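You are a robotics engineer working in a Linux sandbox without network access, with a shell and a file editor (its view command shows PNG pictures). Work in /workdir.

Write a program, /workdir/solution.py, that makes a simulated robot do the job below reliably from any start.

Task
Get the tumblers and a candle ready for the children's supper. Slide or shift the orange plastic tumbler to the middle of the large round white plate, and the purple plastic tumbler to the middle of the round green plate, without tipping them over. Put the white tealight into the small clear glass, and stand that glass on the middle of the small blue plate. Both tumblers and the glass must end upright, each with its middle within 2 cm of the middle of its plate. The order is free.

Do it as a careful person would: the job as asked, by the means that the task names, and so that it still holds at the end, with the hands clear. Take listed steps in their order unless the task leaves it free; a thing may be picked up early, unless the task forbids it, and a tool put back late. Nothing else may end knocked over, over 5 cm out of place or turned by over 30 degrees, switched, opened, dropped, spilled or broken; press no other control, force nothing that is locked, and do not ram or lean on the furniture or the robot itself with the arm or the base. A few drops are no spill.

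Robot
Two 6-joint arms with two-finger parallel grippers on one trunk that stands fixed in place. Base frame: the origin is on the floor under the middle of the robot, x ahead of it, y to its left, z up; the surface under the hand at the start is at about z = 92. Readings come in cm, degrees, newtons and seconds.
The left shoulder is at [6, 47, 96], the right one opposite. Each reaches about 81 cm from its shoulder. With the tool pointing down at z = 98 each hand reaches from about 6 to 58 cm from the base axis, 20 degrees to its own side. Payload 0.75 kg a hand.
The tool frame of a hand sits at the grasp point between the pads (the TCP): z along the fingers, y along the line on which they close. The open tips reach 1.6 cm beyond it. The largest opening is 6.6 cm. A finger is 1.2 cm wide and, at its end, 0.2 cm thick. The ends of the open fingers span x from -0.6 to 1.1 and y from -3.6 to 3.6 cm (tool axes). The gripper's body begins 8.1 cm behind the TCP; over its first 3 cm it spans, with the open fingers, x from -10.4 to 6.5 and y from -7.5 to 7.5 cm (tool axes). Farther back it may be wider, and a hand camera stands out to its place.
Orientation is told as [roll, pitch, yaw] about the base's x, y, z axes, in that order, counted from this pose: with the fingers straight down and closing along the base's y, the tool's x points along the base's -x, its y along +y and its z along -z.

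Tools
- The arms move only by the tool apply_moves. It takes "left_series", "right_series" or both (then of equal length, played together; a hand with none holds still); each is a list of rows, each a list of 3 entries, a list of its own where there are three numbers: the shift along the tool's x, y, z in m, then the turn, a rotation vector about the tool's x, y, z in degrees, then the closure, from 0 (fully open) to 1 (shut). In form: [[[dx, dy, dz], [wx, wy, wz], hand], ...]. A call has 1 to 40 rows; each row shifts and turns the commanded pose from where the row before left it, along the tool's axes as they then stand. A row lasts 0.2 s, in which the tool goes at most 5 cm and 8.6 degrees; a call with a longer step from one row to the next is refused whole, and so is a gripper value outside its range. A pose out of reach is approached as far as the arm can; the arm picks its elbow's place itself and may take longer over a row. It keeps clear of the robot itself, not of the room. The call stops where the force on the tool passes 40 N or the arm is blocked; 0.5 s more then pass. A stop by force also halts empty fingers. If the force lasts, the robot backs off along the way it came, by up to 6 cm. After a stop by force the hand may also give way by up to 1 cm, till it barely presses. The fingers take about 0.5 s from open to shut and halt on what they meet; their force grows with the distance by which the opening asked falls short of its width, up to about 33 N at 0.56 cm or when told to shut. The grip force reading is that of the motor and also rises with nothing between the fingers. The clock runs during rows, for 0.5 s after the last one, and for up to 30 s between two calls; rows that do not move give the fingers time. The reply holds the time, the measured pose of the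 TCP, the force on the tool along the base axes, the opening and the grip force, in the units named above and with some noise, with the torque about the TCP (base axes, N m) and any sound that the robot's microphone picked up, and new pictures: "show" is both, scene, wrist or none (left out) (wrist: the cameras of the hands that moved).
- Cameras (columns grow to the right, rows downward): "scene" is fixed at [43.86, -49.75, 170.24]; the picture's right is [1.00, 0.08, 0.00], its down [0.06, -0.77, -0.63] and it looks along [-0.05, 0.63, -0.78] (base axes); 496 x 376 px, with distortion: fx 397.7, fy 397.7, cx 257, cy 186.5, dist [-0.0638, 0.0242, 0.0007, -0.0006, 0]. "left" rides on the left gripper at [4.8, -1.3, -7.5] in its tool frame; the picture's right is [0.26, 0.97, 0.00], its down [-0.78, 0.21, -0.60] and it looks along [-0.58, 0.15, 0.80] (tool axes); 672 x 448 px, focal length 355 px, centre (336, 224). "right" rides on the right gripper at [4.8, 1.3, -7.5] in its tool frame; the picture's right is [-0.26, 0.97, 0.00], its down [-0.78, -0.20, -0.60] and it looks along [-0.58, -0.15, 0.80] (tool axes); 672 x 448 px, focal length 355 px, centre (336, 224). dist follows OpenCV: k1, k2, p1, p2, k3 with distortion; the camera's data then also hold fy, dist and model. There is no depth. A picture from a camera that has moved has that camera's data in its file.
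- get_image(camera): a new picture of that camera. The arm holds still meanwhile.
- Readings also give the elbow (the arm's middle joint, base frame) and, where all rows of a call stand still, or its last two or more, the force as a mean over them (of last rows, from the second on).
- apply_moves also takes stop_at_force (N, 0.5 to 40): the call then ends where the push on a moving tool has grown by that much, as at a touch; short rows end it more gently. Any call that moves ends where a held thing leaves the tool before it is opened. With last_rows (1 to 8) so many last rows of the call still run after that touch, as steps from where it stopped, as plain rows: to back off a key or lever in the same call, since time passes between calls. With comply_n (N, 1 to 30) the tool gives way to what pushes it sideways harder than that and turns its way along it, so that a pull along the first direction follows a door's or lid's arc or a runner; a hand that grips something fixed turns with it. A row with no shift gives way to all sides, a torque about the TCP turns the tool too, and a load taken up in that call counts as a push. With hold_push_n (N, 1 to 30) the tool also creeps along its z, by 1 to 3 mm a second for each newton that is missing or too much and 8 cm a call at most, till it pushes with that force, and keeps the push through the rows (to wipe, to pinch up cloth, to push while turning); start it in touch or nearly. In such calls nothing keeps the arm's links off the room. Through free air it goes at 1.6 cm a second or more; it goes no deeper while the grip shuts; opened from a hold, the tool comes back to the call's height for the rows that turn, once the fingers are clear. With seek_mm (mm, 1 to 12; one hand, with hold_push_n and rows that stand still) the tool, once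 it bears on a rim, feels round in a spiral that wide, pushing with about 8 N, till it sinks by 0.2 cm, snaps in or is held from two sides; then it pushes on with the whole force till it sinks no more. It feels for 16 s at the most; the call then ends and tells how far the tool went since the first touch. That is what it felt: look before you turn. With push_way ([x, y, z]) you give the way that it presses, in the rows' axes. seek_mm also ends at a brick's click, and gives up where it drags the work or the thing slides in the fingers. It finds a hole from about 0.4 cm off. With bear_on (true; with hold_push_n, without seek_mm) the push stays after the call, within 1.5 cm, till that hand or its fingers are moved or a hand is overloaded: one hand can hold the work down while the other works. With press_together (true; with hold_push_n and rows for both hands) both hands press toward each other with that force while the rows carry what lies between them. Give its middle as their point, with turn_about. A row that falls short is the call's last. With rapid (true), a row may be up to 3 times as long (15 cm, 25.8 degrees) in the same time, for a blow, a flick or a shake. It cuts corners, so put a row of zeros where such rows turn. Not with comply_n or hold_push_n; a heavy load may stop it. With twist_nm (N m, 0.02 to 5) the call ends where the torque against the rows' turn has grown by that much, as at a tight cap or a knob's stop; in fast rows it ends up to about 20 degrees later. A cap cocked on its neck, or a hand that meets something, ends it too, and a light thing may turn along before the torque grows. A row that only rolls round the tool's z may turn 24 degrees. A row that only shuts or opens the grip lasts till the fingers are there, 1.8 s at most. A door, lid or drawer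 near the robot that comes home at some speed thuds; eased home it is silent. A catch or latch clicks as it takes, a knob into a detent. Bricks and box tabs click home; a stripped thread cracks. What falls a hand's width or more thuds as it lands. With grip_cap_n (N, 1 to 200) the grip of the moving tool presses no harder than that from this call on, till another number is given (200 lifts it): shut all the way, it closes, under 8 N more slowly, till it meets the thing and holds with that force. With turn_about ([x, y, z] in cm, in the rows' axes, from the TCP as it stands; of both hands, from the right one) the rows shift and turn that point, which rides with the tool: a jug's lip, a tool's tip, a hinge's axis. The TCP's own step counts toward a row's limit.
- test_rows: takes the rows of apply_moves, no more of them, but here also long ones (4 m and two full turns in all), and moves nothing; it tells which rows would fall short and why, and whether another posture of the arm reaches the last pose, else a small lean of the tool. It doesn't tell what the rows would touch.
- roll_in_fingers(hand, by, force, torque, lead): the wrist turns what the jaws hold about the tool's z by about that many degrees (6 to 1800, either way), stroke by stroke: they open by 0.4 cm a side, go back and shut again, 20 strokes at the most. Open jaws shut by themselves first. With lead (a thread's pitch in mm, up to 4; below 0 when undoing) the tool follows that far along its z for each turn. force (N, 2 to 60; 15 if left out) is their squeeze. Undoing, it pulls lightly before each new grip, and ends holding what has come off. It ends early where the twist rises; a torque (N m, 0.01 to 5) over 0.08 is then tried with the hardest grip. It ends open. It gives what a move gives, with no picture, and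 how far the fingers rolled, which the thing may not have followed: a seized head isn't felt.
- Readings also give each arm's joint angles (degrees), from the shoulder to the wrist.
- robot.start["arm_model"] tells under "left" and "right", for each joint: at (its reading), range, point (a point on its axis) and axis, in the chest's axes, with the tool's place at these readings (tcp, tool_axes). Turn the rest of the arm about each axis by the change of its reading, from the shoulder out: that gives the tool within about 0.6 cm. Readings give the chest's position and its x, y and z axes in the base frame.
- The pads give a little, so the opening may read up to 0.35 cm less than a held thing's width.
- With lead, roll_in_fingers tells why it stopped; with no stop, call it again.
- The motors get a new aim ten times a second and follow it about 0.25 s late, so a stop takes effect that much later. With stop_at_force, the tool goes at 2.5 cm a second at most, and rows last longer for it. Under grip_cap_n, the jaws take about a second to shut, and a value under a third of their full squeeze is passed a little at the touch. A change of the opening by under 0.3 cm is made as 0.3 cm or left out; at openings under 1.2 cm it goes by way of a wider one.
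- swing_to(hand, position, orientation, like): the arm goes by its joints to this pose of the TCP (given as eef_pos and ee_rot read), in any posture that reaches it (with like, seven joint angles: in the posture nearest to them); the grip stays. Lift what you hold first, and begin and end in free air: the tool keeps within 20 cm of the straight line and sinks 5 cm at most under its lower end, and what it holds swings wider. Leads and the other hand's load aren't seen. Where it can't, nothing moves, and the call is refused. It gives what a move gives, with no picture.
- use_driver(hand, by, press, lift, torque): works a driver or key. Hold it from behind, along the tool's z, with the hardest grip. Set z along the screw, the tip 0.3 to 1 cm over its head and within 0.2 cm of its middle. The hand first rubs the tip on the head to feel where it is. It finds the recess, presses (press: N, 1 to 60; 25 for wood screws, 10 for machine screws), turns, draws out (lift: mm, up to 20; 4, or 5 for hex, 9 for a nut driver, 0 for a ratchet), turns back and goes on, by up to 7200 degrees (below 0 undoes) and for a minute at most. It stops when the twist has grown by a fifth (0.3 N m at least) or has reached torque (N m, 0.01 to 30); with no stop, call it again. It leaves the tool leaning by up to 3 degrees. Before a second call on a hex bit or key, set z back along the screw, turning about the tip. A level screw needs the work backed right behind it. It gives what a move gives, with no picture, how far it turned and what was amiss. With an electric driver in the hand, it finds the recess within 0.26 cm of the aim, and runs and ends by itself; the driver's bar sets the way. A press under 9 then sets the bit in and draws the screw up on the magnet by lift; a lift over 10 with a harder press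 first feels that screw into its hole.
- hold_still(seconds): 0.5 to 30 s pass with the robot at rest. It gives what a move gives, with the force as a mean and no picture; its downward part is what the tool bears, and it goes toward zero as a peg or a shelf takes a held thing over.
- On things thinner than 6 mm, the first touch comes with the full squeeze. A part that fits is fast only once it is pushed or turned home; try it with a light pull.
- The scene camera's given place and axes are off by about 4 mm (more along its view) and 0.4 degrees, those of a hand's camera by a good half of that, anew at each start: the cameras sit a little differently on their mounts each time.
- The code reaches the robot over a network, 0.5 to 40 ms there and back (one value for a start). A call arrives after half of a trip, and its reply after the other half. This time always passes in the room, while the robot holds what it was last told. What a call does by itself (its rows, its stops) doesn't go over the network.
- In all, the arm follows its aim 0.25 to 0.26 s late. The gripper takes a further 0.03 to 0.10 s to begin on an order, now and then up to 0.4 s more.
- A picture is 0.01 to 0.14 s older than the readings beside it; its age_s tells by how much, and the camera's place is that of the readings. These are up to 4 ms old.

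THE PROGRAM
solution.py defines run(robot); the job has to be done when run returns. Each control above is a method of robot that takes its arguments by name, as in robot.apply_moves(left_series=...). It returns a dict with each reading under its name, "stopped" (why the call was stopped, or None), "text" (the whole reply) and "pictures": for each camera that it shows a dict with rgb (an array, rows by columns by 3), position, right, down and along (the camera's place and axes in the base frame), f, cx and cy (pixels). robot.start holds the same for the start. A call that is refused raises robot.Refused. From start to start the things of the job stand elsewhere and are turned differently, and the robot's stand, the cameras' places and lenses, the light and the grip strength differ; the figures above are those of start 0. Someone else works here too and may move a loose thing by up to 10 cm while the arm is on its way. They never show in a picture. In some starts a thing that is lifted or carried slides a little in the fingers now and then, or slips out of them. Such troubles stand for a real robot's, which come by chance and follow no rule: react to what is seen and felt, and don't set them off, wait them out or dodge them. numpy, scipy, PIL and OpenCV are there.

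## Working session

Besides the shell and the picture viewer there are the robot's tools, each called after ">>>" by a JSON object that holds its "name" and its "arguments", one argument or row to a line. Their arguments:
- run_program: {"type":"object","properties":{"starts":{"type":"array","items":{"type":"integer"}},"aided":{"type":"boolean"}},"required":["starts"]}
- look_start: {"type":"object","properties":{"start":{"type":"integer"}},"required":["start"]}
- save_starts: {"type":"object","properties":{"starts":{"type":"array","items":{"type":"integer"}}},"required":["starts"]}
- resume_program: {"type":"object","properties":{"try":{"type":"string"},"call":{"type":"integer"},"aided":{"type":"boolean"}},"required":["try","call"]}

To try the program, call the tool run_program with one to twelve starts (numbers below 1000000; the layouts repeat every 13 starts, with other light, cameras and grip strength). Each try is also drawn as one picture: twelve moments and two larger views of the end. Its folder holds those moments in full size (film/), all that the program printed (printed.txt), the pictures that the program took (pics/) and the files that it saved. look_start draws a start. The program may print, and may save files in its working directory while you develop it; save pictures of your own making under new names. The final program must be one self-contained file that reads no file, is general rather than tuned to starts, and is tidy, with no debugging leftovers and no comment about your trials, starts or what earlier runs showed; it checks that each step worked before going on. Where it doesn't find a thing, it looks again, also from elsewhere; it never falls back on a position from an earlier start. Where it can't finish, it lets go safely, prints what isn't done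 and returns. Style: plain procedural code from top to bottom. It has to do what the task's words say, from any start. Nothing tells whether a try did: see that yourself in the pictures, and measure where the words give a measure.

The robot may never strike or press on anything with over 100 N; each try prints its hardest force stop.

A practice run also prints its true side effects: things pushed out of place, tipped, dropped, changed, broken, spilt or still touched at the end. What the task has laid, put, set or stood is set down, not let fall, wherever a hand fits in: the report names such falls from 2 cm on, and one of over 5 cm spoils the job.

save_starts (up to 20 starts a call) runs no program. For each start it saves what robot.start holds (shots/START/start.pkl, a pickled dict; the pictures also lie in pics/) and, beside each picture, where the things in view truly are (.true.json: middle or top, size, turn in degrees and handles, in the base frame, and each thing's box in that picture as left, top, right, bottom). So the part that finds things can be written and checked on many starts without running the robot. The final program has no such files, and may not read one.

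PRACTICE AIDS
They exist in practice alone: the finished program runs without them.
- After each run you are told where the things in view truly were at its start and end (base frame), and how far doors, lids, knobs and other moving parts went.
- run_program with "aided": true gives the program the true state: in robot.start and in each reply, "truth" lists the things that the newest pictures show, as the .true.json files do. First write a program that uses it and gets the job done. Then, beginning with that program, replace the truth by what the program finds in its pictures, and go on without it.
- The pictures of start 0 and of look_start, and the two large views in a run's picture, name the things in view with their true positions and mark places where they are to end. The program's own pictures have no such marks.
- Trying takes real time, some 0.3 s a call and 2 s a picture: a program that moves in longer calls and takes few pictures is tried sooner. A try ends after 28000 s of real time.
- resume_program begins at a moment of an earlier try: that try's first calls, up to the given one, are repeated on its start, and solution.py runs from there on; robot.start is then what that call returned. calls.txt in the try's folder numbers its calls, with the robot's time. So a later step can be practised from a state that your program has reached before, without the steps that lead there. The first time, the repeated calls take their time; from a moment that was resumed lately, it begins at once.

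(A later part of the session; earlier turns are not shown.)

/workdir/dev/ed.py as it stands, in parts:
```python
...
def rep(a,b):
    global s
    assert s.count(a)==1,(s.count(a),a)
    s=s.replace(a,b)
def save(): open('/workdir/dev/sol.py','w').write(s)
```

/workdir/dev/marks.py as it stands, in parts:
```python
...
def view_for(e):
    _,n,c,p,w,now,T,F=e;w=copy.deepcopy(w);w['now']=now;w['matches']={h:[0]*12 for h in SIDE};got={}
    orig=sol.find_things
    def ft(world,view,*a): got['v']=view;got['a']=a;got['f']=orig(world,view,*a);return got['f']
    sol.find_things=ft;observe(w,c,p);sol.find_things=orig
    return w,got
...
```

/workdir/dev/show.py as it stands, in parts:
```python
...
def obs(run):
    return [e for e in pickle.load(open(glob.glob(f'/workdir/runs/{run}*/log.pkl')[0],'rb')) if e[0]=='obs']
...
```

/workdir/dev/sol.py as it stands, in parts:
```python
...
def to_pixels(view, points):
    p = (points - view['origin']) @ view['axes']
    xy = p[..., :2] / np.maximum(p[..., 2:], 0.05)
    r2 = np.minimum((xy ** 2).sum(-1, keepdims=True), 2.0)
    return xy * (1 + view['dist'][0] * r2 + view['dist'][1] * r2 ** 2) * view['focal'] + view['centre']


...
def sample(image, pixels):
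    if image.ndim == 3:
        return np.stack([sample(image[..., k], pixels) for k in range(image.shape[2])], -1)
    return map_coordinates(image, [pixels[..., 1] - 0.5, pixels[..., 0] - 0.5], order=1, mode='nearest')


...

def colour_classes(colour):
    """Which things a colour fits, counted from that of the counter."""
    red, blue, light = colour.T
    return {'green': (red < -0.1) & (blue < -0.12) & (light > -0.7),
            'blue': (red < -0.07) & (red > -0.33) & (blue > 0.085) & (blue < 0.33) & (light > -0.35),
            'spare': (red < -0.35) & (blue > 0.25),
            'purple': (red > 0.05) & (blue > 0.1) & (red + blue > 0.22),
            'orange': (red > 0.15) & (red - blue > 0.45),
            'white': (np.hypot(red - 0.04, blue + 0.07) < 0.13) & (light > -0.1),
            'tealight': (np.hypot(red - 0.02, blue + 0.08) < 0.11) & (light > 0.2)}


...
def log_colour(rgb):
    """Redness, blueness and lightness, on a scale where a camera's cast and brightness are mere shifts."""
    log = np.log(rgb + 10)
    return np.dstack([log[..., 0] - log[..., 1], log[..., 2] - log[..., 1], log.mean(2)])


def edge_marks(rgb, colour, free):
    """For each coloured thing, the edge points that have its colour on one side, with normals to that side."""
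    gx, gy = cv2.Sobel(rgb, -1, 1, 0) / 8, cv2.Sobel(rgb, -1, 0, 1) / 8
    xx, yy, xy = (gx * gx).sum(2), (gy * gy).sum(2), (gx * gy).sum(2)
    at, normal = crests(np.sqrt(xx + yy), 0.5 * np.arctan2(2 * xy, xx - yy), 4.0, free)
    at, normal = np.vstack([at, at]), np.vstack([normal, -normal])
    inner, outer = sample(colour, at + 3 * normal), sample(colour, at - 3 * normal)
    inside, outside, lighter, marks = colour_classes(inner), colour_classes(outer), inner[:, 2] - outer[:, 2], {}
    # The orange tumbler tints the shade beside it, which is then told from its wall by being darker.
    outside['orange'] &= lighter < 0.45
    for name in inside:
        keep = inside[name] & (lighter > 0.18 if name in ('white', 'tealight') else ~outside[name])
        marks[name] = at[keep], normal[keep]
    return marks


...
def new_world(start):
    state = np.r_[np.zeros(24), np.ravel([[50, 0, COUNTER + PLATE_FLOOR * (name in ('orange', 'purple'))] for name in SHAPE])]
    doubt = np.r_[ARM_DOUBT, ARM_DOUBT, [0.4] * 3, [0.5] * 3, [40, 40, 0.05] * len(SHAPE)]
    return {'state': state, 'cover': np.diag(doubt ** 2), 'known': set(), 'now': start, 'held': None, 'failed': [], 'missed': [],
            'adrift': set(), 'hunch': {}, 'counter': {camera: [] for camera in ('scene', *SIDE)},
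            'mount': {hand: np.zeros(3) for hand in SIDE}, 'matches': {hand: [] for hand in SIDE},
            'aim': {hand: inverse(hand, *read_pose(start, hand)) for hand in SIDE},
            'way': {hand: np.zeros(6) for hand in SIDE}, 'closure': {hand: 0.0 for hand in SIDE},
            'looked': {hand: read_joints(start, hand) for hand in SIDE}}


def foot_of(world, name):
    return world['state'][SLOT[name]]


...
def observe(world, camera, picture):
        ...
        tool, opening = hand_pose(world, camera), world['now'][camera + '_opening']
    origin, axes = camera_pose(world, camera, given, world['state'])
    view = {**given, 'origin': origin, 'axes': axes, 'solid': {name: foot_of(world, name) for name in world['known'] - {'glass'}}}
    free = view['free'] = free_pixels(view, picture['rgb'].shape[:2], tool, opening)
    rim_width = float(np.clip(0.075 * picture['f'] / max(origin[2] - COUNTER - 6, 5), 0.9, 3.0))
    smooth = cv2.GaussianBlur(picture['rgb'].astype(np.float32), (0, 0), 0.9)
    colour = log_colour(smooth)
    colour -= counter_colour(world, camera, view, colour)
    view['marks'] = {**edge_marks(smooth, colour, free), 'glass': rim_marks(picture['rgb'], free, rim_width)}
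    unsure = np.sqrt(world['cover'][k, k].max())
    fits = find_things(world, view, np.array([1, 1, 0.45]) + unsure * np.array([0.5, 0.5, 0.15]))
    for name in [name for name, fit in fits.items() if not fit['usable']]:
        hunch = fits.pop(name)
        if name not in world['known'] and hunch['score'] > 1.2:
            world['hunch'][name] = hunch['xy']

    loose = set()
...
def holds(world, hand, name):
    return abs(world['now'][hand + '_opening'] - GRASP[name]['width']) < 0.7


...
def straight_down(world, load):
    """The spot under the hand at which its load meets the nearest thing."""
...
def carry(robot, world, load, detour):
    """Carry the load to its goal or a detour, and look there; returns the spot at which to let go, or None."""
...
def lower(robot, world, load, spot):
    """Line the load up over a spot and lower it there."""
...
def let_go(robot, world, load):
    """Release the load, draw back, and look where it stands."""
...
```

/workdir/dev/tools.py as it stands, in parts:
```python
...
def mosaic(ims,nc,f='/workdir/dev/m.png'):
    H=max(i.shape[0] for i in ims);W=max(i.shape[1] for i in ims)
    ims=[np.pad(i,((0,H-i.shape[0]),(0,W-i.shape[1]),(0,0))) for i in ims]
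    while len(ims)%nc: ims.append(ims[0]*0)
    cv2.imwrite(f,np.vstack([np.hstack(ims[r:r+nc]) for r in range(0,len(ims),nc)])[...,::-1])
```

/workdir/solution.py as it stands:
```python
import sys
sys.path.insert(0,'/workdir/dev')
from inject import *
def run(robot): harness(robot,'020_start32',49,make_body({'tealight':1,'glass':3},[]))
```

```bash
cd /workdir; sed -n 800,1200p dev/sol.py
```

```text
def open_to(robot, world, hand, opening):
    closure = max(1 - opening / WIDEST, 0.0)
    if closure != world['closure'][hand]:
        world['closure'][hand] = closure
        stay(robot, world, hand, 2)


# ---------------------------------------------------------------- looking

def look(robot, world, hand):
    stay(robot, world, hand, show='wrist')
    return observe(world, hand, world['now']['pictures'][hand]) if hand in world['now'].get('pictures', {}) else set()


def look_at_scene(robot, world):
    return observe(world, 'scene', robot.get_image(camera='scene')['pictures']['scene'])


def look_from_above(robot, world):
    """Clear the scene camera's view and use it."""
    for hand in SIDE:
        park(robot, world, hand)
    return look_at_scene(robot, world)


def look_at(robot, world, xy, height, aside=0):
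    """Bring a hand's camera over a place and look; aside picks another bearing."""
    options = []
    for hand, lean, bearing in itertools.product(SIDE, (20, 35, 50, 60), range(-120, 121, 15)):
        sight = attitude(bearing, lean) @ [-0.36, 0, 0.93]
        spot = np.r_[np.r_[xy, COUNTER + 4] + sight * (height - 4) / sight[2] + attitude(bearing, lean) @ (TIP - CAMERA), bearing, lean]
        q = joints_for(world, hand, spot)
        if joint_room(q) > 2 and clearance(world, hand, q) > 3:
            options.append((lean + 0.1 * np.abs(q - read_joints(world['now'], hand)).max(), hand, q))
    if not options:
        return set()
    _, hand, q = sorted(options, key=lambda option: option[0])[3 * aside % len(options)]
    reach_over(robot, world, hand, q)
    return look(robot, world, hand)


def lose(world, name):
    world['known'].discard(name)
    world['hunch'][name] = foot_of(world, name)[:2]
    expect(world, name, foot_of(world, name), 40, 0.3)


def locate(robot, world, name):
    """Make sure that a thing is on the map: look from above, round its last place, then all over the counter."""
    if name in world['known'] or name in look_from_above(robot, world):
        return True
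    last = world['hunch'].get(name, foot_of(world, NEIGHBOUR[name])[:2])
    elsewhere = sorted(itertools.product((36, 58), (-36, -18, 0, 18, 32)), key=lambda xy: np.linalg.norm(xy - last))
    for k, xy in enumerate([last, last, *elsewhere]):
        if name in look_at(robot, world, xy, 28 if k != 1 else 24, aside=k == 1):
            return True
    return False


# ---------------------------------------------------------------- the steps of a job

def holds(world, hand, name):
    return abs(world['now'][hand + '_opening'] - GRASP[name]['width']) < 0.7


def sight(robot, world, hand, name, offset, pick):
    """Look at a thing; returns its grasp spot, or None if it is gone or no longer near the planned one."""
    if name not in look(robot, world, hand):
        lose(world, name)
        return None
    spot = spot_at(foot_of(world, name), offset, *pick[3:])
    return spot if apart(spot, pick) < 2.5 else None


def come_to(robot, world, hand, name, offset, pick):
    """Bring the open fingers round a thing in short stages, looking after each; returns whether they got there."""
    if not reach_over(robot, world, hand, lookout(world, hand, name, pick, 15)):
        return False
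    open_to(robot, world, hand, GRASP[name]['before'])
    spot = sight(robot, world, hand, name, offset, pick)
    if spot is None or np.isinf(site_cost(world, hand, name, spot)):
        return False
    if not follow(robot, world, hand, [lookout(world, hand, name, spot, 11.5)], 1.2):
        return False
    spot = sight(robot, world, hand, name, offset, pick)
    for share, within in ((1.0, 0.3), (0.45, 0.1)):
        off = np.multiply(GRASP[name]['off'], share)
        for tries in (1, 4, 4):
            if spot is None or not glide(robot, world, hand, backed(spot, *off), 1.2, within, tries):
                return False
            spot = sight(robot, world, hand, name, offset, pick)
            if spot is not None and is_at(world, hand, backed(spot, *off), 1.5 * within):
                break
    return spot is not None and glide(robot, world, hand, spot, 0.6, 0.15)


def withdraw(robot, world, hand, name):
    """Open the fingers and draw them back from a thing; inside the glass they close again first."""
    open_to(robot, world, hand, min(GRASP[name]['after'], world['now'][hand + '_opening'] + 1.5))
    if name == 'tealight' and spot_of(world, hand)[2] > COUNTER + 5:
        open_to(robot, world, hand, 3.0)
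    glide(robot, world, hand, backed(spot_of(world, hand), *GRASP[name]['off']), 1.2, 0.6)


def take(robot, world, hand, name):
    """Shut the fingers on a thing; returns what is known of the load."""
    world['closure'][hand] = 1.0
    stay(robot, world, hand, 4, grip_cap_n=GRASP[name]['force'])
    spot = spot_of(world, hand)
    world['held'] = name
    return {'hand': hand, 'name': name, 'lean': spot[4], 'offset': about_z(-spot[3]) @ (spot[:3] - foot_of(world, name)),
            'opening': world['now'][hand + '_opening'], 'filled': name == 'glass' and is_done(world, 'tealight'), 'slid': False}


def track_load(world, load):
    """Expect a held thing, and the tealight in a held glass, where the hand has taken it."""
    foot = foot_at(spot_of(world, load['hand']), load['offset'])
    expect(world, load['name'], foot, 0.7, 0.7)
    if load['filled']:
        expect(world, 'tealight', foot + [0, 0, GLASS_FLOOR], 1.5, 1.5)


def measure_load(robot, world, load):
    """Look at how the held thing sits and at what is under it. A glass that slid leans, so the tealight marks its foot."""
    hand, name = load['hand'], load['name']
    track_load(world, load)
    seen = look(robot, world, hand)
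    mark = 'tealight' if load['filled'] and load['slid'] else name
    if mark in seen:
        spot = spot_of(world, hand)
        load['offset'] = about_z(-spot[3]) @ (spot[:3] - np.r_[foot_of(world, mark)[:2], foot_of(world, name)[2]])
    if GOAL[name] not in seen:
        look_at_scene(robot, world)


def has_slid(world, load):
    """Whether a wider part of the held thing has come between the fingers; if so, its offset is brought up to date."""
    opening = world['now'][load['hand'] + '_opening']
    grown = opening - load['opening']
    if grown > 0.05:
        load['offset'], load['slid'] = load['offset'] + [0, 0, grown * GRASP[load['name']]['slide']], True
    if not 0 < grown <= 0.05:
        load['opening'] = opening
    return grown > 0.05


def rest_level(world, name):
    """The height of what is under a thing that stands free."""
    foot = foot_of(world, name)
    if name == 'tealight' and apart(foot, foot_of(world, 'glass')) < 2.5:
        return foot_of(world, 'glass')[2] + GLASS_FLOOR
    return COUNTER + PLATE_FLOOR * any(apart(foot, foot_of(world, plate)) < SHAPE[plate][3] for plate in PLATES)


def over_flat(world, name):
    """Whether a thing is clear of the plates' sloping rims."""
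    return not any(0.62 * SHAPE[plate][3] - SHAPE[name][1] < apart(foot_of(world, name), foot_of(world, plate))
                   < SHAPE[plate][3] + SHAPE[name][3] for plate in PLATES)


def straight_down(world, load):
    """The spot under the hand at which its load meets the nearest thing."""
    hand, name = load['hand'], load['name']
    spot, ignore = np.r_[spot_of(world, hand)[:4], load['lean']], (name, 'tealight')
    for _ in range(6):
        spot[2] -= max(min(gaps(world, foot_at(spot, load['offset']) + load_points(name), ignore).min(),
                           clearance(world, hand, joints_for(world, hand, spot), GRASP[name]['width'], ignore)), 0)
    return spot


def go_along(robot, world, load, route):
    """Carry the load along a route in short legs, feeling after each that it still sits as it did."""
    hand = load['hand']

    def sits():
        return holds(world, hand, load['name']) and not has_slid(world, load)

    path = [joints_for(world, hand, spot) for spot in route[1:]]
    return (glide(robot, world, hand, route[0], 1.2, 0.25) and sits()
            and all(follow(robot, world, hand, path[k:k + 3], 1.5) and sits() for k in range(0, len(path), 3)))


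def carry(robot, world, load, detour):
    """Carry the load to its goal or a detour, and look there; returns the spot at which to let go, or None."""
    hand, name, lean, looked = load['hand'], load['name'], load['lean'], False
    for _ in range(6):
        here, route = np.r_[spot_of(world, hand)[:4], lean], None
        ends = places(world, hand, name, goal_of(world, name) if detour is None else detour, load['offset'], lean, np.inf)
        for _, end in sorted(ends, key=lambda site: site[0] + 0.03 * abs(wrapped(site[1][3] - here[3]))):
            if looked and apart(end, here) < 1.6 and abs(wrapped(end[3] - here[3])) < 15:
                return end
            route = carry_route(world, hand, name, load['offset'], here, end)
            if route is not None:
                break
        if route is None:
            return None
        grip = load['offset'][2]
        looked = go_along(robot, world, load, route)
        if not holds(world, hand, name):
            return None
        track_load(world, load)
        if looked:
            measure_load(robot, world, load)
        elif load['offset'][2] > max(grip, 4.8) and over_flat(world, name):
            return straight_down(world, load)
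    return None


def lower(robot, world, load, spot):
    """Line the load up over a spot and lower it there."""
    hand, name = load['hand'], load['name']
    up, within, press = (1.8, 0.12, 0.0) if name == 'tealight' else (1.0, 0.25, 0.3)
    down = backed(spot, 0, -press)
    for _ in range(5):
        if not holds(world, hand, name):
            return
        if (glide(robot, world, hand, backed(spot, 0, up), 0.8, within) and holds(world, hand, name)
                and follow(robot, world, hand, [joints_for(world, hand, down)], 0.3) and glide(robot, world, hand, down, 0.3, 0.55, 2)):
            return


def let_go(robot, world, load):
    """Release the load, draw back, and look where it stands."""
    hand, name = load['hand'], load['name']
    track_load(world, load)
    world['held'] = None
    for each in (name, 'tealight') if load['filled'] else (name,):
        expect(world, each, np.r_[foot_of(world, each)[:2], rest_level(world, each)], 1.0, 0.1)
    withdraw(robot, world, hand, name)
    if name not in look(robot, world, hand):
        lose(world, name)


def move_thing(robot, world, name, detour=None):
    """One attempt to take a thing and put it at its goal or at a detour; returns whether there was a way to try."""
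    plan = plan_move(world, name, goal_of(world, name) if detour is None else detour)
    if plan is None:
        return False
    hand, offset, pick = plan
    spot = None
    if come_to(robot, world, hand, name, offset, pick):
        home, load = foot_of(world, name), take(robot, world, hand, name)
        if holds(world, hand, name):
            spot = carry(robot, world, load, detour)
        else:
            world['missed'].append((name, hand))
        if holds(world, hand, name):
            down = carry(robot, world, load, home) if spot is None else spot
            lower(robot, world, load, straight_down(world, load) if down is None else down)
        let_go(robot, world, load)
    elif spot_of(world, hand)[2] < COUNTER + 10:
        glide(robot, world, hand, backed(spot_of(world, hand), *GRASP[name]['off']), 1.0, 0.5)
    if spot is None:
        world['failed'].append(((name, hand), pick[3]))
    return True


def is_done(world, name, within=1.7):
    """Whether a thing was seen on the middle of its plate, or the tealight inside the glass."""
    return ({name, GOAL[name]} <= world['known']
            and apart(foot_of(world, name), foot_of(world, GOAL[name])) < (2.5 if name == 'tealight' else within))


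def make_way(robot, world, name):
    """Move a thing to a handier place."""
    return any(move_thing(robot, world, name, place) for place in free_places(world, name)[:12:2])


def finish(robot, world, name):
    """Work on one thing until it is seen at its goal."""
    for attempt in range(8):
        if not (locate(robot, world, name) and locate(robot, world, GOAL[name])) or is_done(world, name, 1.1 if attempt < 3 else 1.5):
            return
        if not move_thing(robot, world, name):
            hindering = ('glass', name)[::(-1) ** attempt] if name == 'tealight' else (name,)
            if is_done(world, name) or not any(make_way(robot, world, each) for each in hindering):
                return


def review(robot, world):
    """With the hands clear, look at everything again; returns the things that are not in their places."""
    seen = look_from_above(robot, world)
    if 'tealight' in seen and is_done(world, 'tealight'):
        seen.add('glass')
    for name in world['known'] & {'orange', 'purple', 'glass', *PLATES}:
        if name not in seen:
            seen |= look_at(robot, world, foot_of(world, name)[:2], 28)
        if name not in seen:
            lose(world, name)
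            locate(robot, world, name)
    for hand in SIDE:
        park(robot, world, hand)
    return [name for name in GOAL if not is_done(world, name)]


def run(robot):
    world = new_world(robot.start)
    for camera in ('scene', 'left', 'right'):
        observe(world, camera, robot.start['pictures'][camera])
    for hand in SIDE:
        anchor(robot, world, hand)
    for name in TITLE:
        locate(robot, world, name)
    undone = list(GOAL)
    for _ in range(3):
        for name in undone:
            finish(robot, world, name)
        undone = review(robot, world)
        if not undone:
            return
    for name in undone:
        print(f'Not done: the {TITLE[name]} was not seen in its place.')
```

```bash
cd /workdir; cp dev/sol.py solution.py; cd dev; cat cmp.py; echo ------; cat marks.py; echo ------; cat oc.py; echo -----; cat tools.py; ls ../runs | tail -40; nproc
```

```text
import sys,copy,os
from show import *
from sol import *
from multiprocessing import Pool
def job(run):
    run=os.path.basename(run);C={c:[] for c in('scene','left','right')};out=[];orig=sol.find_things;got={}
    def ft(*a): got['f']=orig(*a);got['u']={k:v for k,v in got['f'].items() if v['usable']};return got['f']
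    sol.find_things=ft;n0=n1=0
    for e in obs(run):
        _,n,c,p,w,now,T,F=e;w=copy.deepcopy(w);w['now']=now;w['counter']=C;w['hunch']={}
        if n==0 and c=='scene': w=new_world(now);w['counter']=C
        w['matches']={h:[0]*12 for h in SIDE};observe(w,c,p);U=got['u'];n0+=len(F);n1+=len(U)
        for k in set(F)|set(U):
            a,b=F.get(k,{'share':0})['share'],U.get(k,{'share':0})['share']
            if k=='purple' and abs(a-b)>.1: out.append(f'{n}{c[0]}:{k[:2]} {a:.2f}>{b:.2f}')
    sol.find_things=orig
    return f'{run} {n0} {n1} '+'; '.join(out)
if __name__=='__main__':
    with Pool(2) as P:
        for o in P.imap(job,sorted(sum([glob.glob('/workdir/runs/'+a+'*') for a in sys.argv[1:]],[]))): print(o,flush=True)
------
import sys,copy
from show import *
from sol import *
np.set_printoptions(suppress=True,precision=2,linewidth=220)
def view_for(e):
    _,n,c,p,w,now,T,F=e;w=copy.deepcopy(w);w['now']=now;w['matches']={h:[0]*12 for h in SIDE};got={}
    orig=sol.find_things
    def ft(world,view,*a): got['v']=view;got['a']=a;got['f']=orig(world,view,*a);return got['f']
    sol.find_things=ft;observe(w,c,p);sol.find_things=orig
    return w,got
if __name__=='__main__':
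  ims=[]
  for spec in sys.argv[1:]:
    run,n,name=spec.split(':')[:3];e=[e for e in obs(run) if e[1]==int(n)][0]
    fo=sol.fit_outline
    def f2(view,nm,level,xy,scale,doubt):
        r=fo(view,nm,level,xy,scale,doubt)
        if nm==name: print(spec,xy,round(scale,2),r and {k:np.round(v,2) for k,v in r.items() if k not in('rays','blur')})
        return r
    sol.fit_outline=f2;w,g=view_for(e);sol.fit_outline=fo
    v=g['v'];im=e[3]['rgb'];k=1 if e[2]!='scene' else 3
    im=cv2.resize(im,None,fx=k,fy=k,interpolation=cv2.INTER_CUBIC)
    for u in v['marks'][name][0]*k: im[int(u[1]),int(u[0])]=(255,255,0)
    if k>1:
        c=(to_pixels(v,foot_of(w,name)+[0,0,4])*k).astype(int);im=np.pad(im,((400,400),(400,400),(0,0)))[c[1]+176:c[1]+624,c[0]+64:c[0]+736]
    ims.append(im)
  mosaic(ims,3)
------
import sys
from marks import *
np.set_printoptions(suppress=True,precision=2,linewidth=220)
ims=[]
for spec in sys.argv[1:]:
    run,n,name=spec.split(':');e=[e for e in obs(run) if e[1]==int(n)][0]
    w,g=view_for(e);v=g['v'];rgb=e[3]['rgb']
    sm=cv2.GaussianBlur(rgb.astype(np.float32),(0,0),.9);col=log_colour(sm)-np.median(w['counter'][e[2]],0)
    im=rgb.copy();c=colour_classes(col.reshape(-1,3))[name].reshape(col.shape[:2]).copy()
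    im2=rgb.copy();im2[c]=(255,0,255)
    ims+=[im,im2]
    import pickle;pickle.dump(col,open('/tmp/col.pkl','wb'))
mosaic(ims,2)
-----
import pickle,json,glob,numpy as np,cv2
from scipy.spatial.transform import Rotation as Rot
NAMES={'orange beaker':'orange','purple beaker':'purple','tealight':'tealight','juice glass':'glass','side plate4':'blue','side plate':'blue','green plate':'green','dirty plate':'green','dinner plate':'white','plate5':'white','blue beaker':'spare'}
def truth_of(things,T=None):
    T={} if T is None else T
    for t in things:
        n=NAMES.get(t['name'])
        if n: T[n]=np.array(t.get('centre',t.get('top')),float)
    return T
def load(i):
    s=pickle.load(open(f'/workdir/shots/{i}/start.pkl','rb'))
    T={}
    for j in range(i%13,400,13):
      for f in glob.glob(f'/workdir/shots/{j}/pics/*.true.json'): truth_of(json.load(open(f))['things'],T)
    if 'white' not in T: T['white']=T['orange']+[0,4.5,-3.7]
    if 'green' not in T: T['green']=T['purple']+[0,-3.3,-3.7]
    if 'spare' not in T: T['spare']=np.array([T['white'][0]+22,T['white'][1]-2,96.3])
    return s,T
def cam(p):
    R=np.array([p['right'],p['down'],p['along']],float).T
    u,_,v=np.linalg.svd(R)
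    return np.array(p['position'],float),u@v
def proj(p,X,c=None):
    o,R=c or cam(p)
    q=(X-o)@R
    z=np.maximum(q[...,2],1e-3)
    x,y=q[...,0]/z,q[...,1]/z
    if 'dist' in p:
        k1,k2,p1,p2,k3=p['dist'];r2=x*x+y*y;k=1+k1*r2+k2*r2*r2+k3*r2**3
        x,y=x*k+2*p1*x*y+p2*(r2+2*x*x),y*k+p1*(r2+2*y*y)+2*p2*x*y
    return np.stack([x*p['f']+p['cx'],y*p.get('fy',p['f'])+p['cy']],-1)
def ring(c,r,z,n=72):
    a=np.linspace(0,2*np.pi,n,endpoint=False)
    return np.stack([c[0]+r*np.cos(a),c[1]+r*np.sin(a),z+0*a],-1)
def circles(T):
    C=[]
    for n,c in T.items():
        if n in('orange','purple','spare'): C+=[(n,c,3.5,c[2]+4.25),(n,c,2.7,c[2]-4.25)]
        elif n=='glass': C+=[(n,c,3,c[2]+4),(n,c,2.5,c[2]-4)]
        elif n=='tealight': C+=[(n,c,1.9,c[2]+.75)]
        else: C+=[(n,c,{'white':11.5,'green':10,'blue':8.8}[n],94.2)]
    return C
def overlay(p,T,c=None,k=1):
    im=cv2.resize(p['rgb'],None,fx=k,fy=k,interpolation=cv2.INTER_CUBIC)
    for n,cc,r,z in circles(T):
        for u in proj(p,ring(cc,r,z),c):
            if np.abs(u).max()<2000: cv2.circle(im,tuple(int(round(v)) for v in (u*k-.5)),1,(255,255,0),-1)
    return im
def mosaic(ims,nc,f='/workdir/dev/m.png'):
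    H=max(i.shape[0] for i in ims);W=max(i.shape[1] for i in ims)
    ims=[np.pad(i,((0,H-i.shape[0]),(0,W-i.shape[1]),(0,0))) for i in ims]
    while len(ims)%nc: ims.append(ims[0]*0)
    cv2.imwrite(f,np.vstack([np.hstack(ims[r:r+nc]) for r in range(0,len(ims),nc)])[...,::-1])
014_start10
014_start11
014_start12
014_start2
014_start8
014_start9
015_start2
016_start12
016_start13
016_start14
016_start15
016_start16
016_start5
017_start20
017_start21
017_start22
017_start23
017_start24
017_start25
018_start21
019_start21
019_start26
019_start27
019_start28
019_start29
019_start30
020_start31
020_start32
020_start33
020_start34
020_start35
020_start36
020_start37
020_start38
020_start39
020_start40
020_start41
020_start42
021_start33
022_start32
2
```

```bash
cd /workdir/dev; cat show.py; cat > tc.py <<'E'
import sys
from marks import *
ims=[]
for spec in sys.argv[1:]:
    run,n=spec.split(':');e=[e for e in obs(run) if e[1]==int(n)][0]
    w,g=view_for(e);v=g['v'];rgb=e[3]['rgb']
    sm=cv2.GaussianBlur(rgb.astype(np.float32),(0,0),.9);col=log_colour(sm)-np.median(w['counter'][e[2]],0)
    f=foot_of(e[4],'tealight')
    c=to_pixels(v,f+[0,0,1.5])
    print(spec,e[2],c.round(),'cam z',v['origin'][2].round(1))
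    for r in (0,1.0,1.5,2.4,3.0):
        a=np.linspace(0,2*np.pi,8,endpoint=False)
        px=to_pixels(v,f+np.stack([r*np.cos(a),r*np.sin(a),0*a+1.5],-1))
        s=sample(col,px);print(r,'red',s[:,0].round(2),'blue',s[:,1].round(2),'light',s[:,2].round(2))
    ims.append(rgb)
mosaic(ims,2)
E
rm -f m.png; python tc.py 022_start32:82 022_start32:93 022_start32:102 022_start32:113
```

```text
import sys,pickle
from tools import *
import sol
def obs(run):
    return [e for e in pickle.load(open(glob.glob(f'/workdir/runs/{run}*/log.pkl')[0],'rb')) if e[0]=='obs']
def pic(e,marks=None):
    _,n,c,p,w,now,T,F=e;im=p['rgb'].copy()
    for k,f in F.items():
        u=f['rays'][:,:2]*p['f']+[p['cx'],p['cy']]
        for a in u: cv2.circle(im,(int(a[0]),int(a[1])),2,(255,255,0),-1)
    cv2.putText(im,f'{n} {c}',(5,18),0,.6,(0,255,255),2)
    return im
if __name__=='__main__':
    O=obs(sys.argv[1]);want=list(map(int,sys.argv[2:]))
    ims=[pic(e) for e in O if e[1] in want]
    mosaic(ims,2 if len(ims)<=4 else 3)
022_start32:82 left [340. 108.] cam z 105.0
0 red [0.02 0.02 0.02 0.02 0.02 0.02 0.02 0.02] blue [-0.05 -0.05 -0.05 -0.05 -0.05 -0.05 -0.05 -0.05] light [0.07 0.07 0.07 0.07 0.07 0.07 0.07 0.07]
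1.0 red [0.02 0.03 0.03 0.03 0.02 0.01 0.01 0.02] blue [-0.07 -0.07 -0.06 -0.06 -0.04 -0.03 -0.04 -0.06] light [ 0.08  0.01 -0.12 -0.05  0.21  0.36  0.22  0.11]
1.5 red [0.03 0.03 0.04 0.03 0.02 0.   0.01 0.02] blue [-0.08 -0.09 -0.07 -0.05 -0.04 -0.03 -0.03 -0.06] light [ 0.08 -0.02 -0.19 -0.1   0.32  0.57  0.26  0.07]
2.4 red [-0.01  0.01  0.   -0.01 -0.01 -0.01  0.   -0.  ] blue [-0.   -0.04 -0.01  0.03  0.01  0.01  0.01  0.  ] light [-0.15 -0.52 -0.9  -0.31 -0.11 -0.05 -0.13 -0.17]
3.0 red [ 0.    0.01  0.01  0.   -0.   -0.   -0.01  0.  ] blue [ 0.   -0.03  0.    0.02  0.02  0.02  0.01  0.  ] light [-0.08 -0.39 -0.37 -0.1  -0.05  0.   -0.04 -0.09]
022_start32:93 left [335. 146.] cam z 102.8
0 red [0.03 0.03 0.03 0.03 0.03 0.03 0.03 0.03] blue [-0.08 -0.08 -0.08 -0.08 -0.08 -0.08 -0.08 -0.08] light [-0.08 -0.08 -0.08 -0.08 -0.08 -0.08 -0.08 -0.08]
1.0 red [0.05 0.05 0.03 0.03 0.02 0.02 0.02 0.04] blue [-0.1  -0.1  -0.09 -0.07 -0.05 -0.05 -0.07 -0.1 ] light [ 0.08  0.04 -0.12 -0.21 -0.17 -0.01  0.01  0.04]
1.5 red [0.05 0.05 0.05 0.05 0.01 0.01 0.02 0.05] blue [-0.11 -0.11 -0.09 -0.07 -0.04 -0.04 -0.06 -0.1 ] light [ 0.16  0.05 -0.24 -0.32 -0.26  0.1   0.04  0.1 ]
2.4 red [-0.01  0.    0.02 -0.01 -0.01 -0.01 -0.   -0.  ] blue [ 0.   -0.02 -0.01  0.02  0.02  0.01  0.    0.01] light [-0.15 -0.52 -0.7  -0.7  -0.34 -0.22 -0.14 -0.2 ]
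3.0 red [ 0.    0.01  0.01 -0.01 -0.01 -0.01 -0.   -0.01] blue [ 0.    0.   -0.    0.02  0.02  0.02  0.   -0.  ] light [-0.11 -0.47 -0.49 -0.16 -0.13 -0.13 -0.11 -0.17]
022_start32:102 left [342. 125.] cam z 104.7
0 red [0.01 0.01 0.01 0.01 0.01 0.01 0.01 0.01] blue [-0.04 -0.04 -0.04 -0.04 -0.04 -0.04 -0.04 -0.04] light [0.19 0.19 0.19 0.19 0.19 0.19 0.19 0.19]
1.0 red [0.02 0.03 0.03 0.02 0.02 0.01 0.01 0.02] blue [-0.06 -0.06 -0.05 -0.05 -0.04 -0.02 -0.03 -0.04] light [ 0.09 -0.04 -0.1   0.23  0.43  0.58  0.43  0.19]
1.5 red [0.02 0.03 0.04 0.03 0.02 0.01 0.01 0.01] blue [-0.07 -0.08 -0.06 -0.05 -0.04 -0.03 -0.03 -0.04] light [ 0.09 -0.08 -0.18  0.22  0.52  0.78  0.5   0.13]
2.4 red [ 0.    0.02 -0.   -0.01 -0.   -0.01 -0.   -0.01] blue [ 0.01 -0.01 -0.01  0.02  0.02  0.01  0.01  0.01] light [-0.13 -0.75 -0.81 -0.23 -0.07 -0.02 -0.08 -0.13]
3.0 red [-0.01  0.    0.01 -0.   -0.   -0.   -0.01 -0.01] blue [ 0.   -0.02  0.    0.01  0.01  0.02  0.    0.  ] light [-0.04 -0.48 -0.39 -0.06 -0.01  0.02 -0.01 -0.07]
022_start32:113 left [339. 141.] cam z 102.7
0 red [0.04 0.04 0.04 0.04 0.04 0.04 0.04 0.04] blue [-0.09 -0.09 -0.09 -0.09 -0.09 -0.09 -0.09 -0.09] light [0.04 0.04 0.04 0.04 0.04 0.04 0.04 0.04]
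1.0 red [0.05 0.05 0.04 0.03 0.01 0.02 0.03 0.05] blue [-0.1  -0.1  -0.09 -0.08 -0.07 -0.07 -0.09 -0.09] light [ 0.15  0.15  0.03 -0.13 -0.13  0.03  0.13  0.1 ]
1.5 red [0.05 0.05 0.04 0.03 0.02 0.01 0.03 0.05] blue [-0.1  -0.1  -0.09 -0.07 -0.05 -0.06 -0.08 -0.11] light [ 0.2   0.22 -0.1  -0.27 -0.17  0.02  0.16  0.15]
2.4 red [-0.    0.02  0.01 -0.01 -0.03 -0.02 -0.01  0.  ] blue [ 0.   -0.02 -0.03  0.02  0.02  0.    0.    0.01] light [-0.14 -0.47 -0.54 -0.39 -0.36 -0.22 -0.15 -0.14]
3.0 red [ 0.    0.02  0.01 -0.01 -0.01 -0.01  0.01  0.  ] blue [-0.   -0.01 -0.01  0.02  0.02  0.    0.01  0.01] light [-0.09 -0.42 -0.31 -0.1  -0.13 -0.06 -0.39 -0.11]
```

View /workdir/dev/m.png

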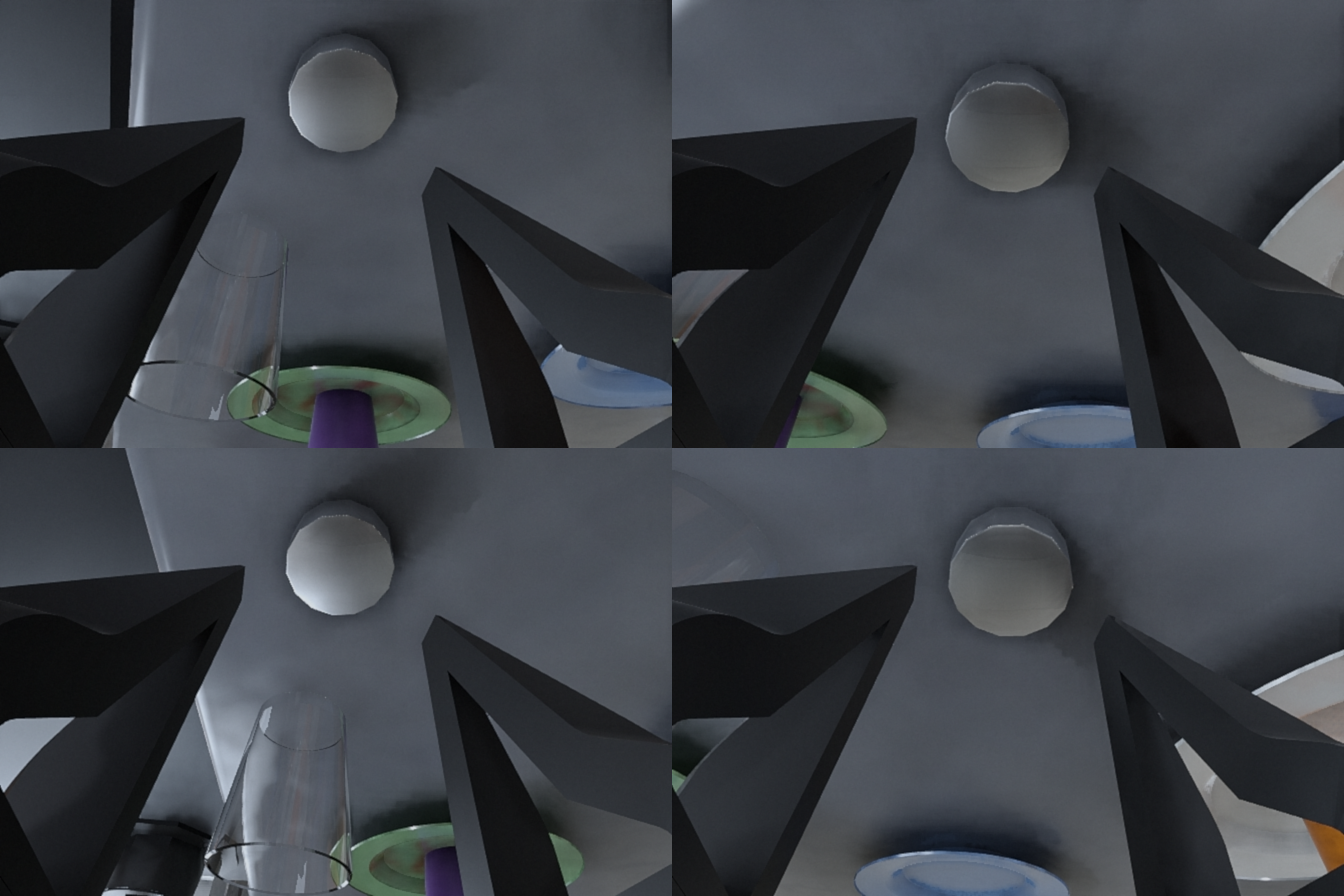

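```bash
cd /workdir/dev; cp sol.py sol_v4.py; cat ed.py; cat > ed5.py <<'E'
from ed import *
rep('''def colour_classes(colour):
    """Which things a colour fits, counted from that of the counter."""
    red, blue, light = colour.T
''','''def colour_classes(colour, dropped):
    """Which things a colour fits, counted from that of the counter. A dropped tealight may show its dull metal base."""
    red, blue, light = colour.T
    metal = (np.hypot(red - 0.03, blue + 0.08) < 0.06) & (light > -0.4) & ('tealight' in dropped)
''')
rep('''(np.hypot(red - 0.02, blue + 0.08) < 0.11) & (light > 0.2)}''','''(np.hypot(red - 0.02, blue + 0.08) < 0.11) & (light > 0.2) | metal}''')
rep('def edge_marks(rgb, colour, free):','def edge_marks(rgb, colour, free, dropped):')
rep('''    inside, outside, lighter, marks = colour_classes(inner), colour_classes(outer), inner[:, 2] - outer[:, 2], {}
''','''    inside, outside, lighter, marks = colour_classes(inner, dropped), colour_classes(outer, dropped), inner[:, 2] - outer[:, 2], {}
''')
rep("edge_marks(smooth, colour, free)","edge_marks(smooth, colour, free, world['dropped'])")
rep("'adrift': set(), 'hunch': {},","'dropped': set(), 'adrift': set(), 'hunch': {},")
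rep('''        if holds(world, hand, name):
            spot = carry(robot, world, load, detour)
        else:
            world['missed'].append((name, hand))
        if holds(world, hand, name):
            down = carry(robot, world, load, home) if spot is None else spot
            lower(robot, world, load, straight_down(world, load) if down is None else down)
        let_go(robot, world, load)
''','''        if holds(world, hand, name):
            spot = carry(robot, world, load, detour)
            if holds(world, hand, name):
                down = carry(robot, world, load, home) if spot is None else spot
                lower(robot, world, load, straight_down(world, load) if down is None else down)
            if not holds(world, hand, name):
                world['dropped'].add(name)
        else:
            world['missed'].append((name, hand))
        let_go(robot, world, load)
''')
save()
E
python ed5.py; diff sol_v4.py sol.py
sed -i "s/w\['matches'\]={h:\[0\]\*12 for h in SIDE};got={}/w['matches']={h:[0]*12 for h in SIDE};w.setdefault('dropped',{'tealight'});got={}/" marks.py
rm -f m.png; python marks.py 022_start32:82:tealight 022_start32:93:tealight 022_start32:102:tealight 022_start32:113:tealight
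```

```text
s=open('/workdir/dev/sol.py').read()
def sub(a,b,new):
    global s
    i=s.index(a);j=s.index(b,i) if b else len(s)
    s=s[:i]+new+s[j:]
def rep(a,b):
    global s
    assert s.count(a)==1,(s.count(a),a)
    s=s.replace(a,b)
def save(): open('/workdir/dev/sol.py','w').write(s)
213,214c213,214
< def colour_classes(colour):
<     """Which things a colour fits, counted from that of the counter."""
---
> def colour_classes(colour, dropped):
>     """Which things a colour fits, counted from that of the counter. A dropped tealight may show its dull metal base."""
215a216
>     metal = (np.hypot(red - 0.03, blue + 0.08) < 0.06) & (light > -0.4) & ('tealight' in dropped)
222c223
<             'tealight': (np.hypot(red - 0.02, blue + 0.08) < 0.11) & (light > 0.2)}
---
>             'tealight': (np.hypot(red - 0.02, blue + 0.08) < 0.11) & (light > 0.2) | metal}
241c242
< def edge_marks(rgb, colour, free):
---
> def edge_marks(rgb, colour, free, dropped):
248c249
<     inside, outside, lighter, marks = colour_classes(inner), colour_classes(outer), inner[:, 2] - outer[:, 2], {}
---
>     inside, outside, lighter, marks = colour_classes(inner, dropped), colour_classes(outer, dropped), inner[:, 2] - outer[:, 2], {}
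371c372
<             'adrift': set(), 'hunch': {}, 'counter': {camera: [] for camera in ('scene', *SIDE)},
---
>             'dropped': set(), 'adrift': set(), 'hunch': {}, 'counter': {camera: [] for camera in ('scene', *SIDE)},
492c493
<     view['marks'] = {**edge_marks(smooth, colour, free), 'glass': rim_marks(picture['rgb'], free, rim_width)}
---
>     view['marks'] = {**edge_marks(smooth, colour, free, world['dropped']), 'glass': rim_marks(picture['rgb'], free, rim_width)}
1045a1047,1051
>             if holds(world, hand, name):
>                 down = carry(robot, world, load, home) if spot is None else spot
>                 lower(robot, world, load, straight_down(world, load) if down is None else down)
>             if not holds(world, hand, name):
>                 world['dropped'].add(name)
1048,1050d1053
<         if holds(world, hand, name):
<             down = carry(robot, world, load, home) if spot is None else spot
<             lower(robot, world, load, straight_down(world, load) if down is None else down)
022_start32:82:tealight [29.42  9.89] 1.0 {'xy': array([29.37,  9.88]), 'share': np.float64(1.0), 'of_visible': np.float64(1.0), 'score': np.float64(2.0)}
022_start32:82:tealight [24.21  7.29] 0.8 {'xy': array([24.54,  7.28]), 'share': np.float64(0.17), 'of_visible': np.float64(0.33), 'score': np.float64(0.49)}
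022_start32:82:tealight [24.21  8.4 ] 0.8 {'xy': array([24.62,  8.46]), 'share': np.float64(0.17), 'of_visible': np.float64(0.23), 'score': np.float64(0.36)}
022_start32:93:tealight [29.26 10.03] 1.0 {'xy': array([29.29,  9.99]), 'share': np.float64(0.83), 'of_visible': np.float64(0.83), 'score': np.float64(1.66)}
022_start32:93:tealight [36.52 18.96] 0.86 {'xy': array([42.41, 27.25]), 'share': np.float64(0.08), 'of_visible': np.float64(0.75), 'score': np.float64(-3.62)}
022_start32:93:tealight [35.4  19.71] 0.8 {'xy': array([37. , 20.9]), 'share': np.float64(0.11), 'of_visible': np.float64(0.31), 'score': np.float64(-0.82)}
022_start32:102:tealight [29.26  9.9 ] 1.0 {'xy': array([29.27,  9.89]), 'share': np.float64(1.0), 'of_visible': np.float64(1.0), 'score': np.float64(2.0)}
022_start32:102:tealight [24.79 -1.45] 1.0 {'xy': array([24.76, -1.68]), 'share': np.float64(0.42), 'of_visible': np.float64(0.42), 'score': np.float64(0.81)}
022_start32:102:tealight [24.42  1.72] 0.8 {'xy': array([24.4 ,  1.43]), 'share': np.float64(0.31), 'of_visible': np.float64(0.31), 'score': np.float64(0.33)}
022_start32:113:tealight [29.32 10.01] 1.0 {'xy': array([29.33, 10.1 ]), 'share': np.float64(0.97), 'of_visible': np.float64(0.97), 'score': np.float64(1.92)}
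022_start32:113:tealight [34.71 20.79] 0.8 {'xy': array([34.62, 20.96]), 'share': np.float64(0.28), 'of_visible': np.float64(0.77), 'score': np.float64(0.79)}
022_start32:113:tealight [32.85 18.75] 0.8 {'xy': array([32.04, 18.7 ]), 'share': np.float64(0.14), 'of_visible': np.float64(0.23), 'score': np.float64(0.18)}
```

View /workdir/dev/m.png

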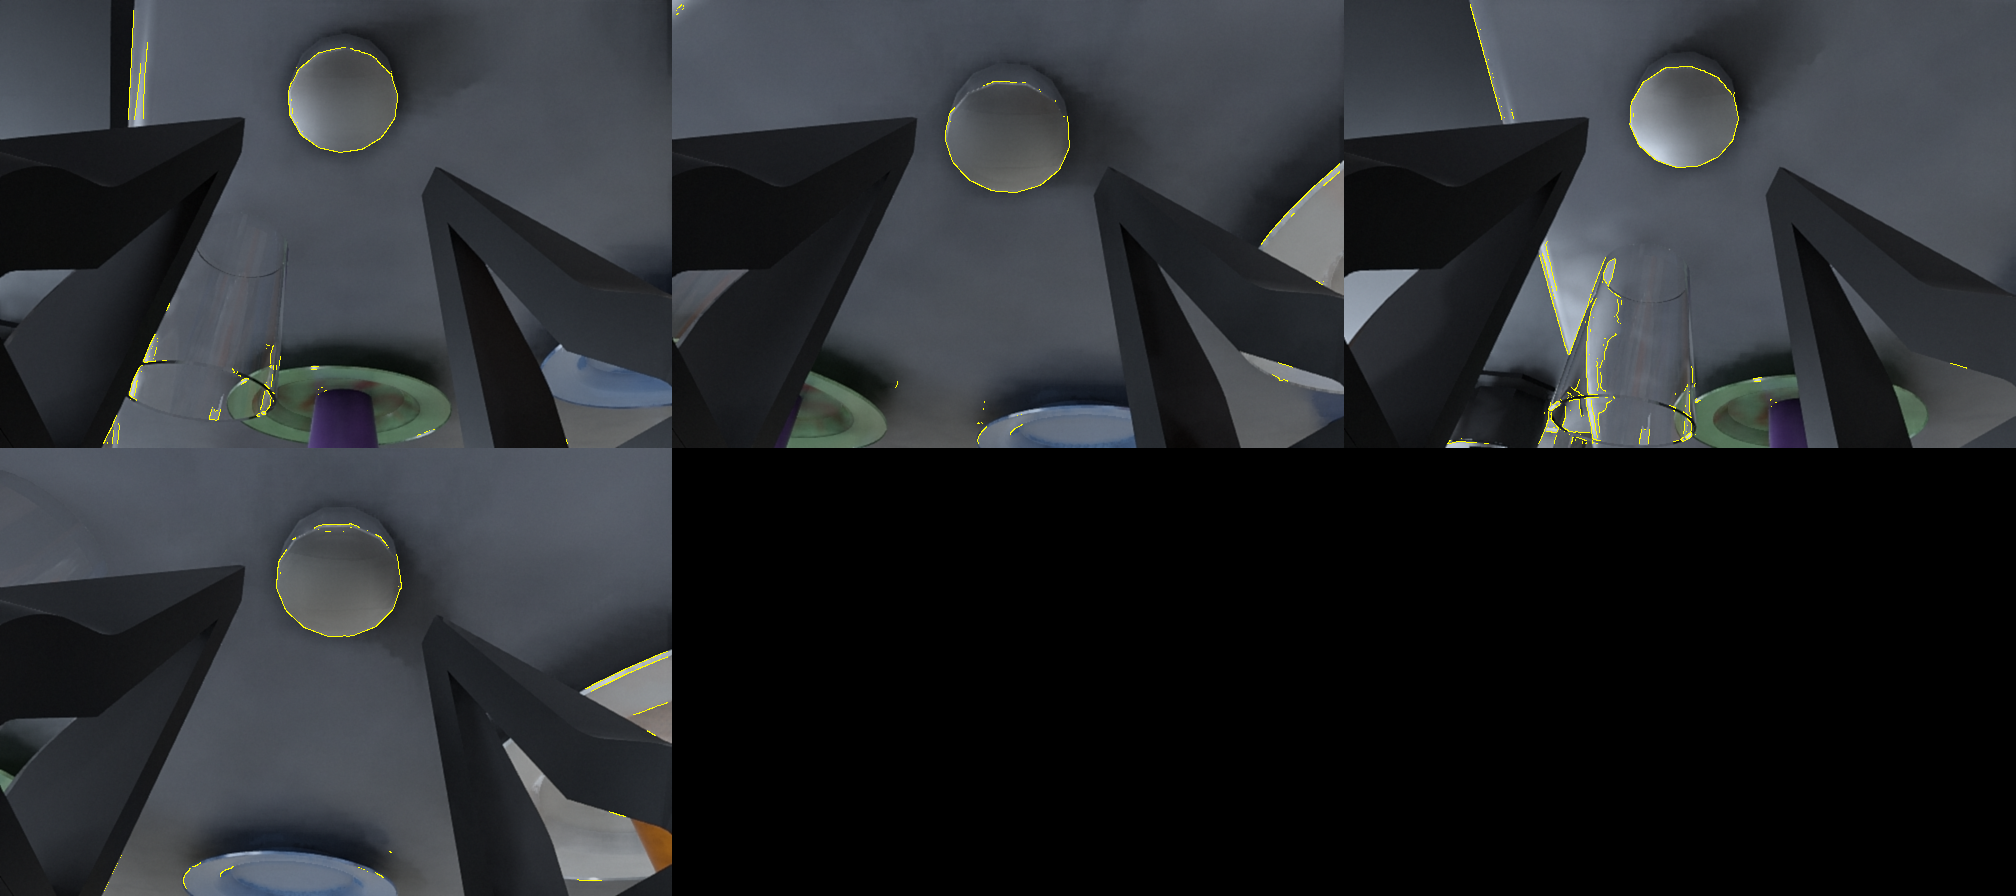

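```bash
cd /workdir; cp dev/sol.py solution.py; python -m pyflakes solution.py 2>&1 | head; python -c "import ast;ast.parse(open('solution.py').read())"; grep -n "open(\|print(\|truth\|pickle\|import \|#" solution.py; awk '{ if (length>140) c++ } END {print c" long lines"}' solution.py; md5sum solution.py
```

```text
python3.13: No module named pyflakes
7:import itertools
9:import cv2
10:import numpy as np
11:from scipy.ndimage import map_coordinates
12:from scipy.optimize import least_squares
13:from scipy.spatial.transform import Rotation
22:# Outline by which a thing is seen: lowest height, radius there, greatest height, radius there.
26:# Grasp: how far the tips pass the axis, stand-off (back, up), opening before and after, width held, force, how far
27:# the thing has slid down for each cm that the opening grows, and its grips (height over the foot, lean), best first.
43:# One finger in the tool frame, y counted from its pad: its edge as the camera sees it, and its two convex parts.
47:# The shifts from its given place, in tool axes, that are tried for a hand's camera.
49:# Boxes round the rest of the hand, as ranges of x, y and z: rail, camera, bracket, wrist.
55:# Where the map keeps what: joint offsets and shift of each arm, turn and shift of the scene camera, feet of the things.
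61:# ---------------------------------------------------------------- arm geometry
150:# ---------------------------------------------------------------- finding things in one picture
250:    # The orange tumbler tints the shade beside it, which is then told from its wall by being darker.
366:# ---------------------------------------------------------------- the map
517:# ---------------------------------------------------------------- clearance and planning
643:        # Fingers that have shut on nothing may have passed over the flat tealight, so they go lower.
657:                # A thing that slides down should land before its rim leaves the fingers.
673:# ---------------------------------------------------------------- moving
810:# ---------------------------------------------------------------- looking
862:# ---------------------------------------------------------------- the steps of a job
1116:        print(f'Not done: the {TITLE[name]} was not seen in its place.')
1 long lines
429a4ed97c75bd7e5864dd5c84e8ca58  solution.py
```

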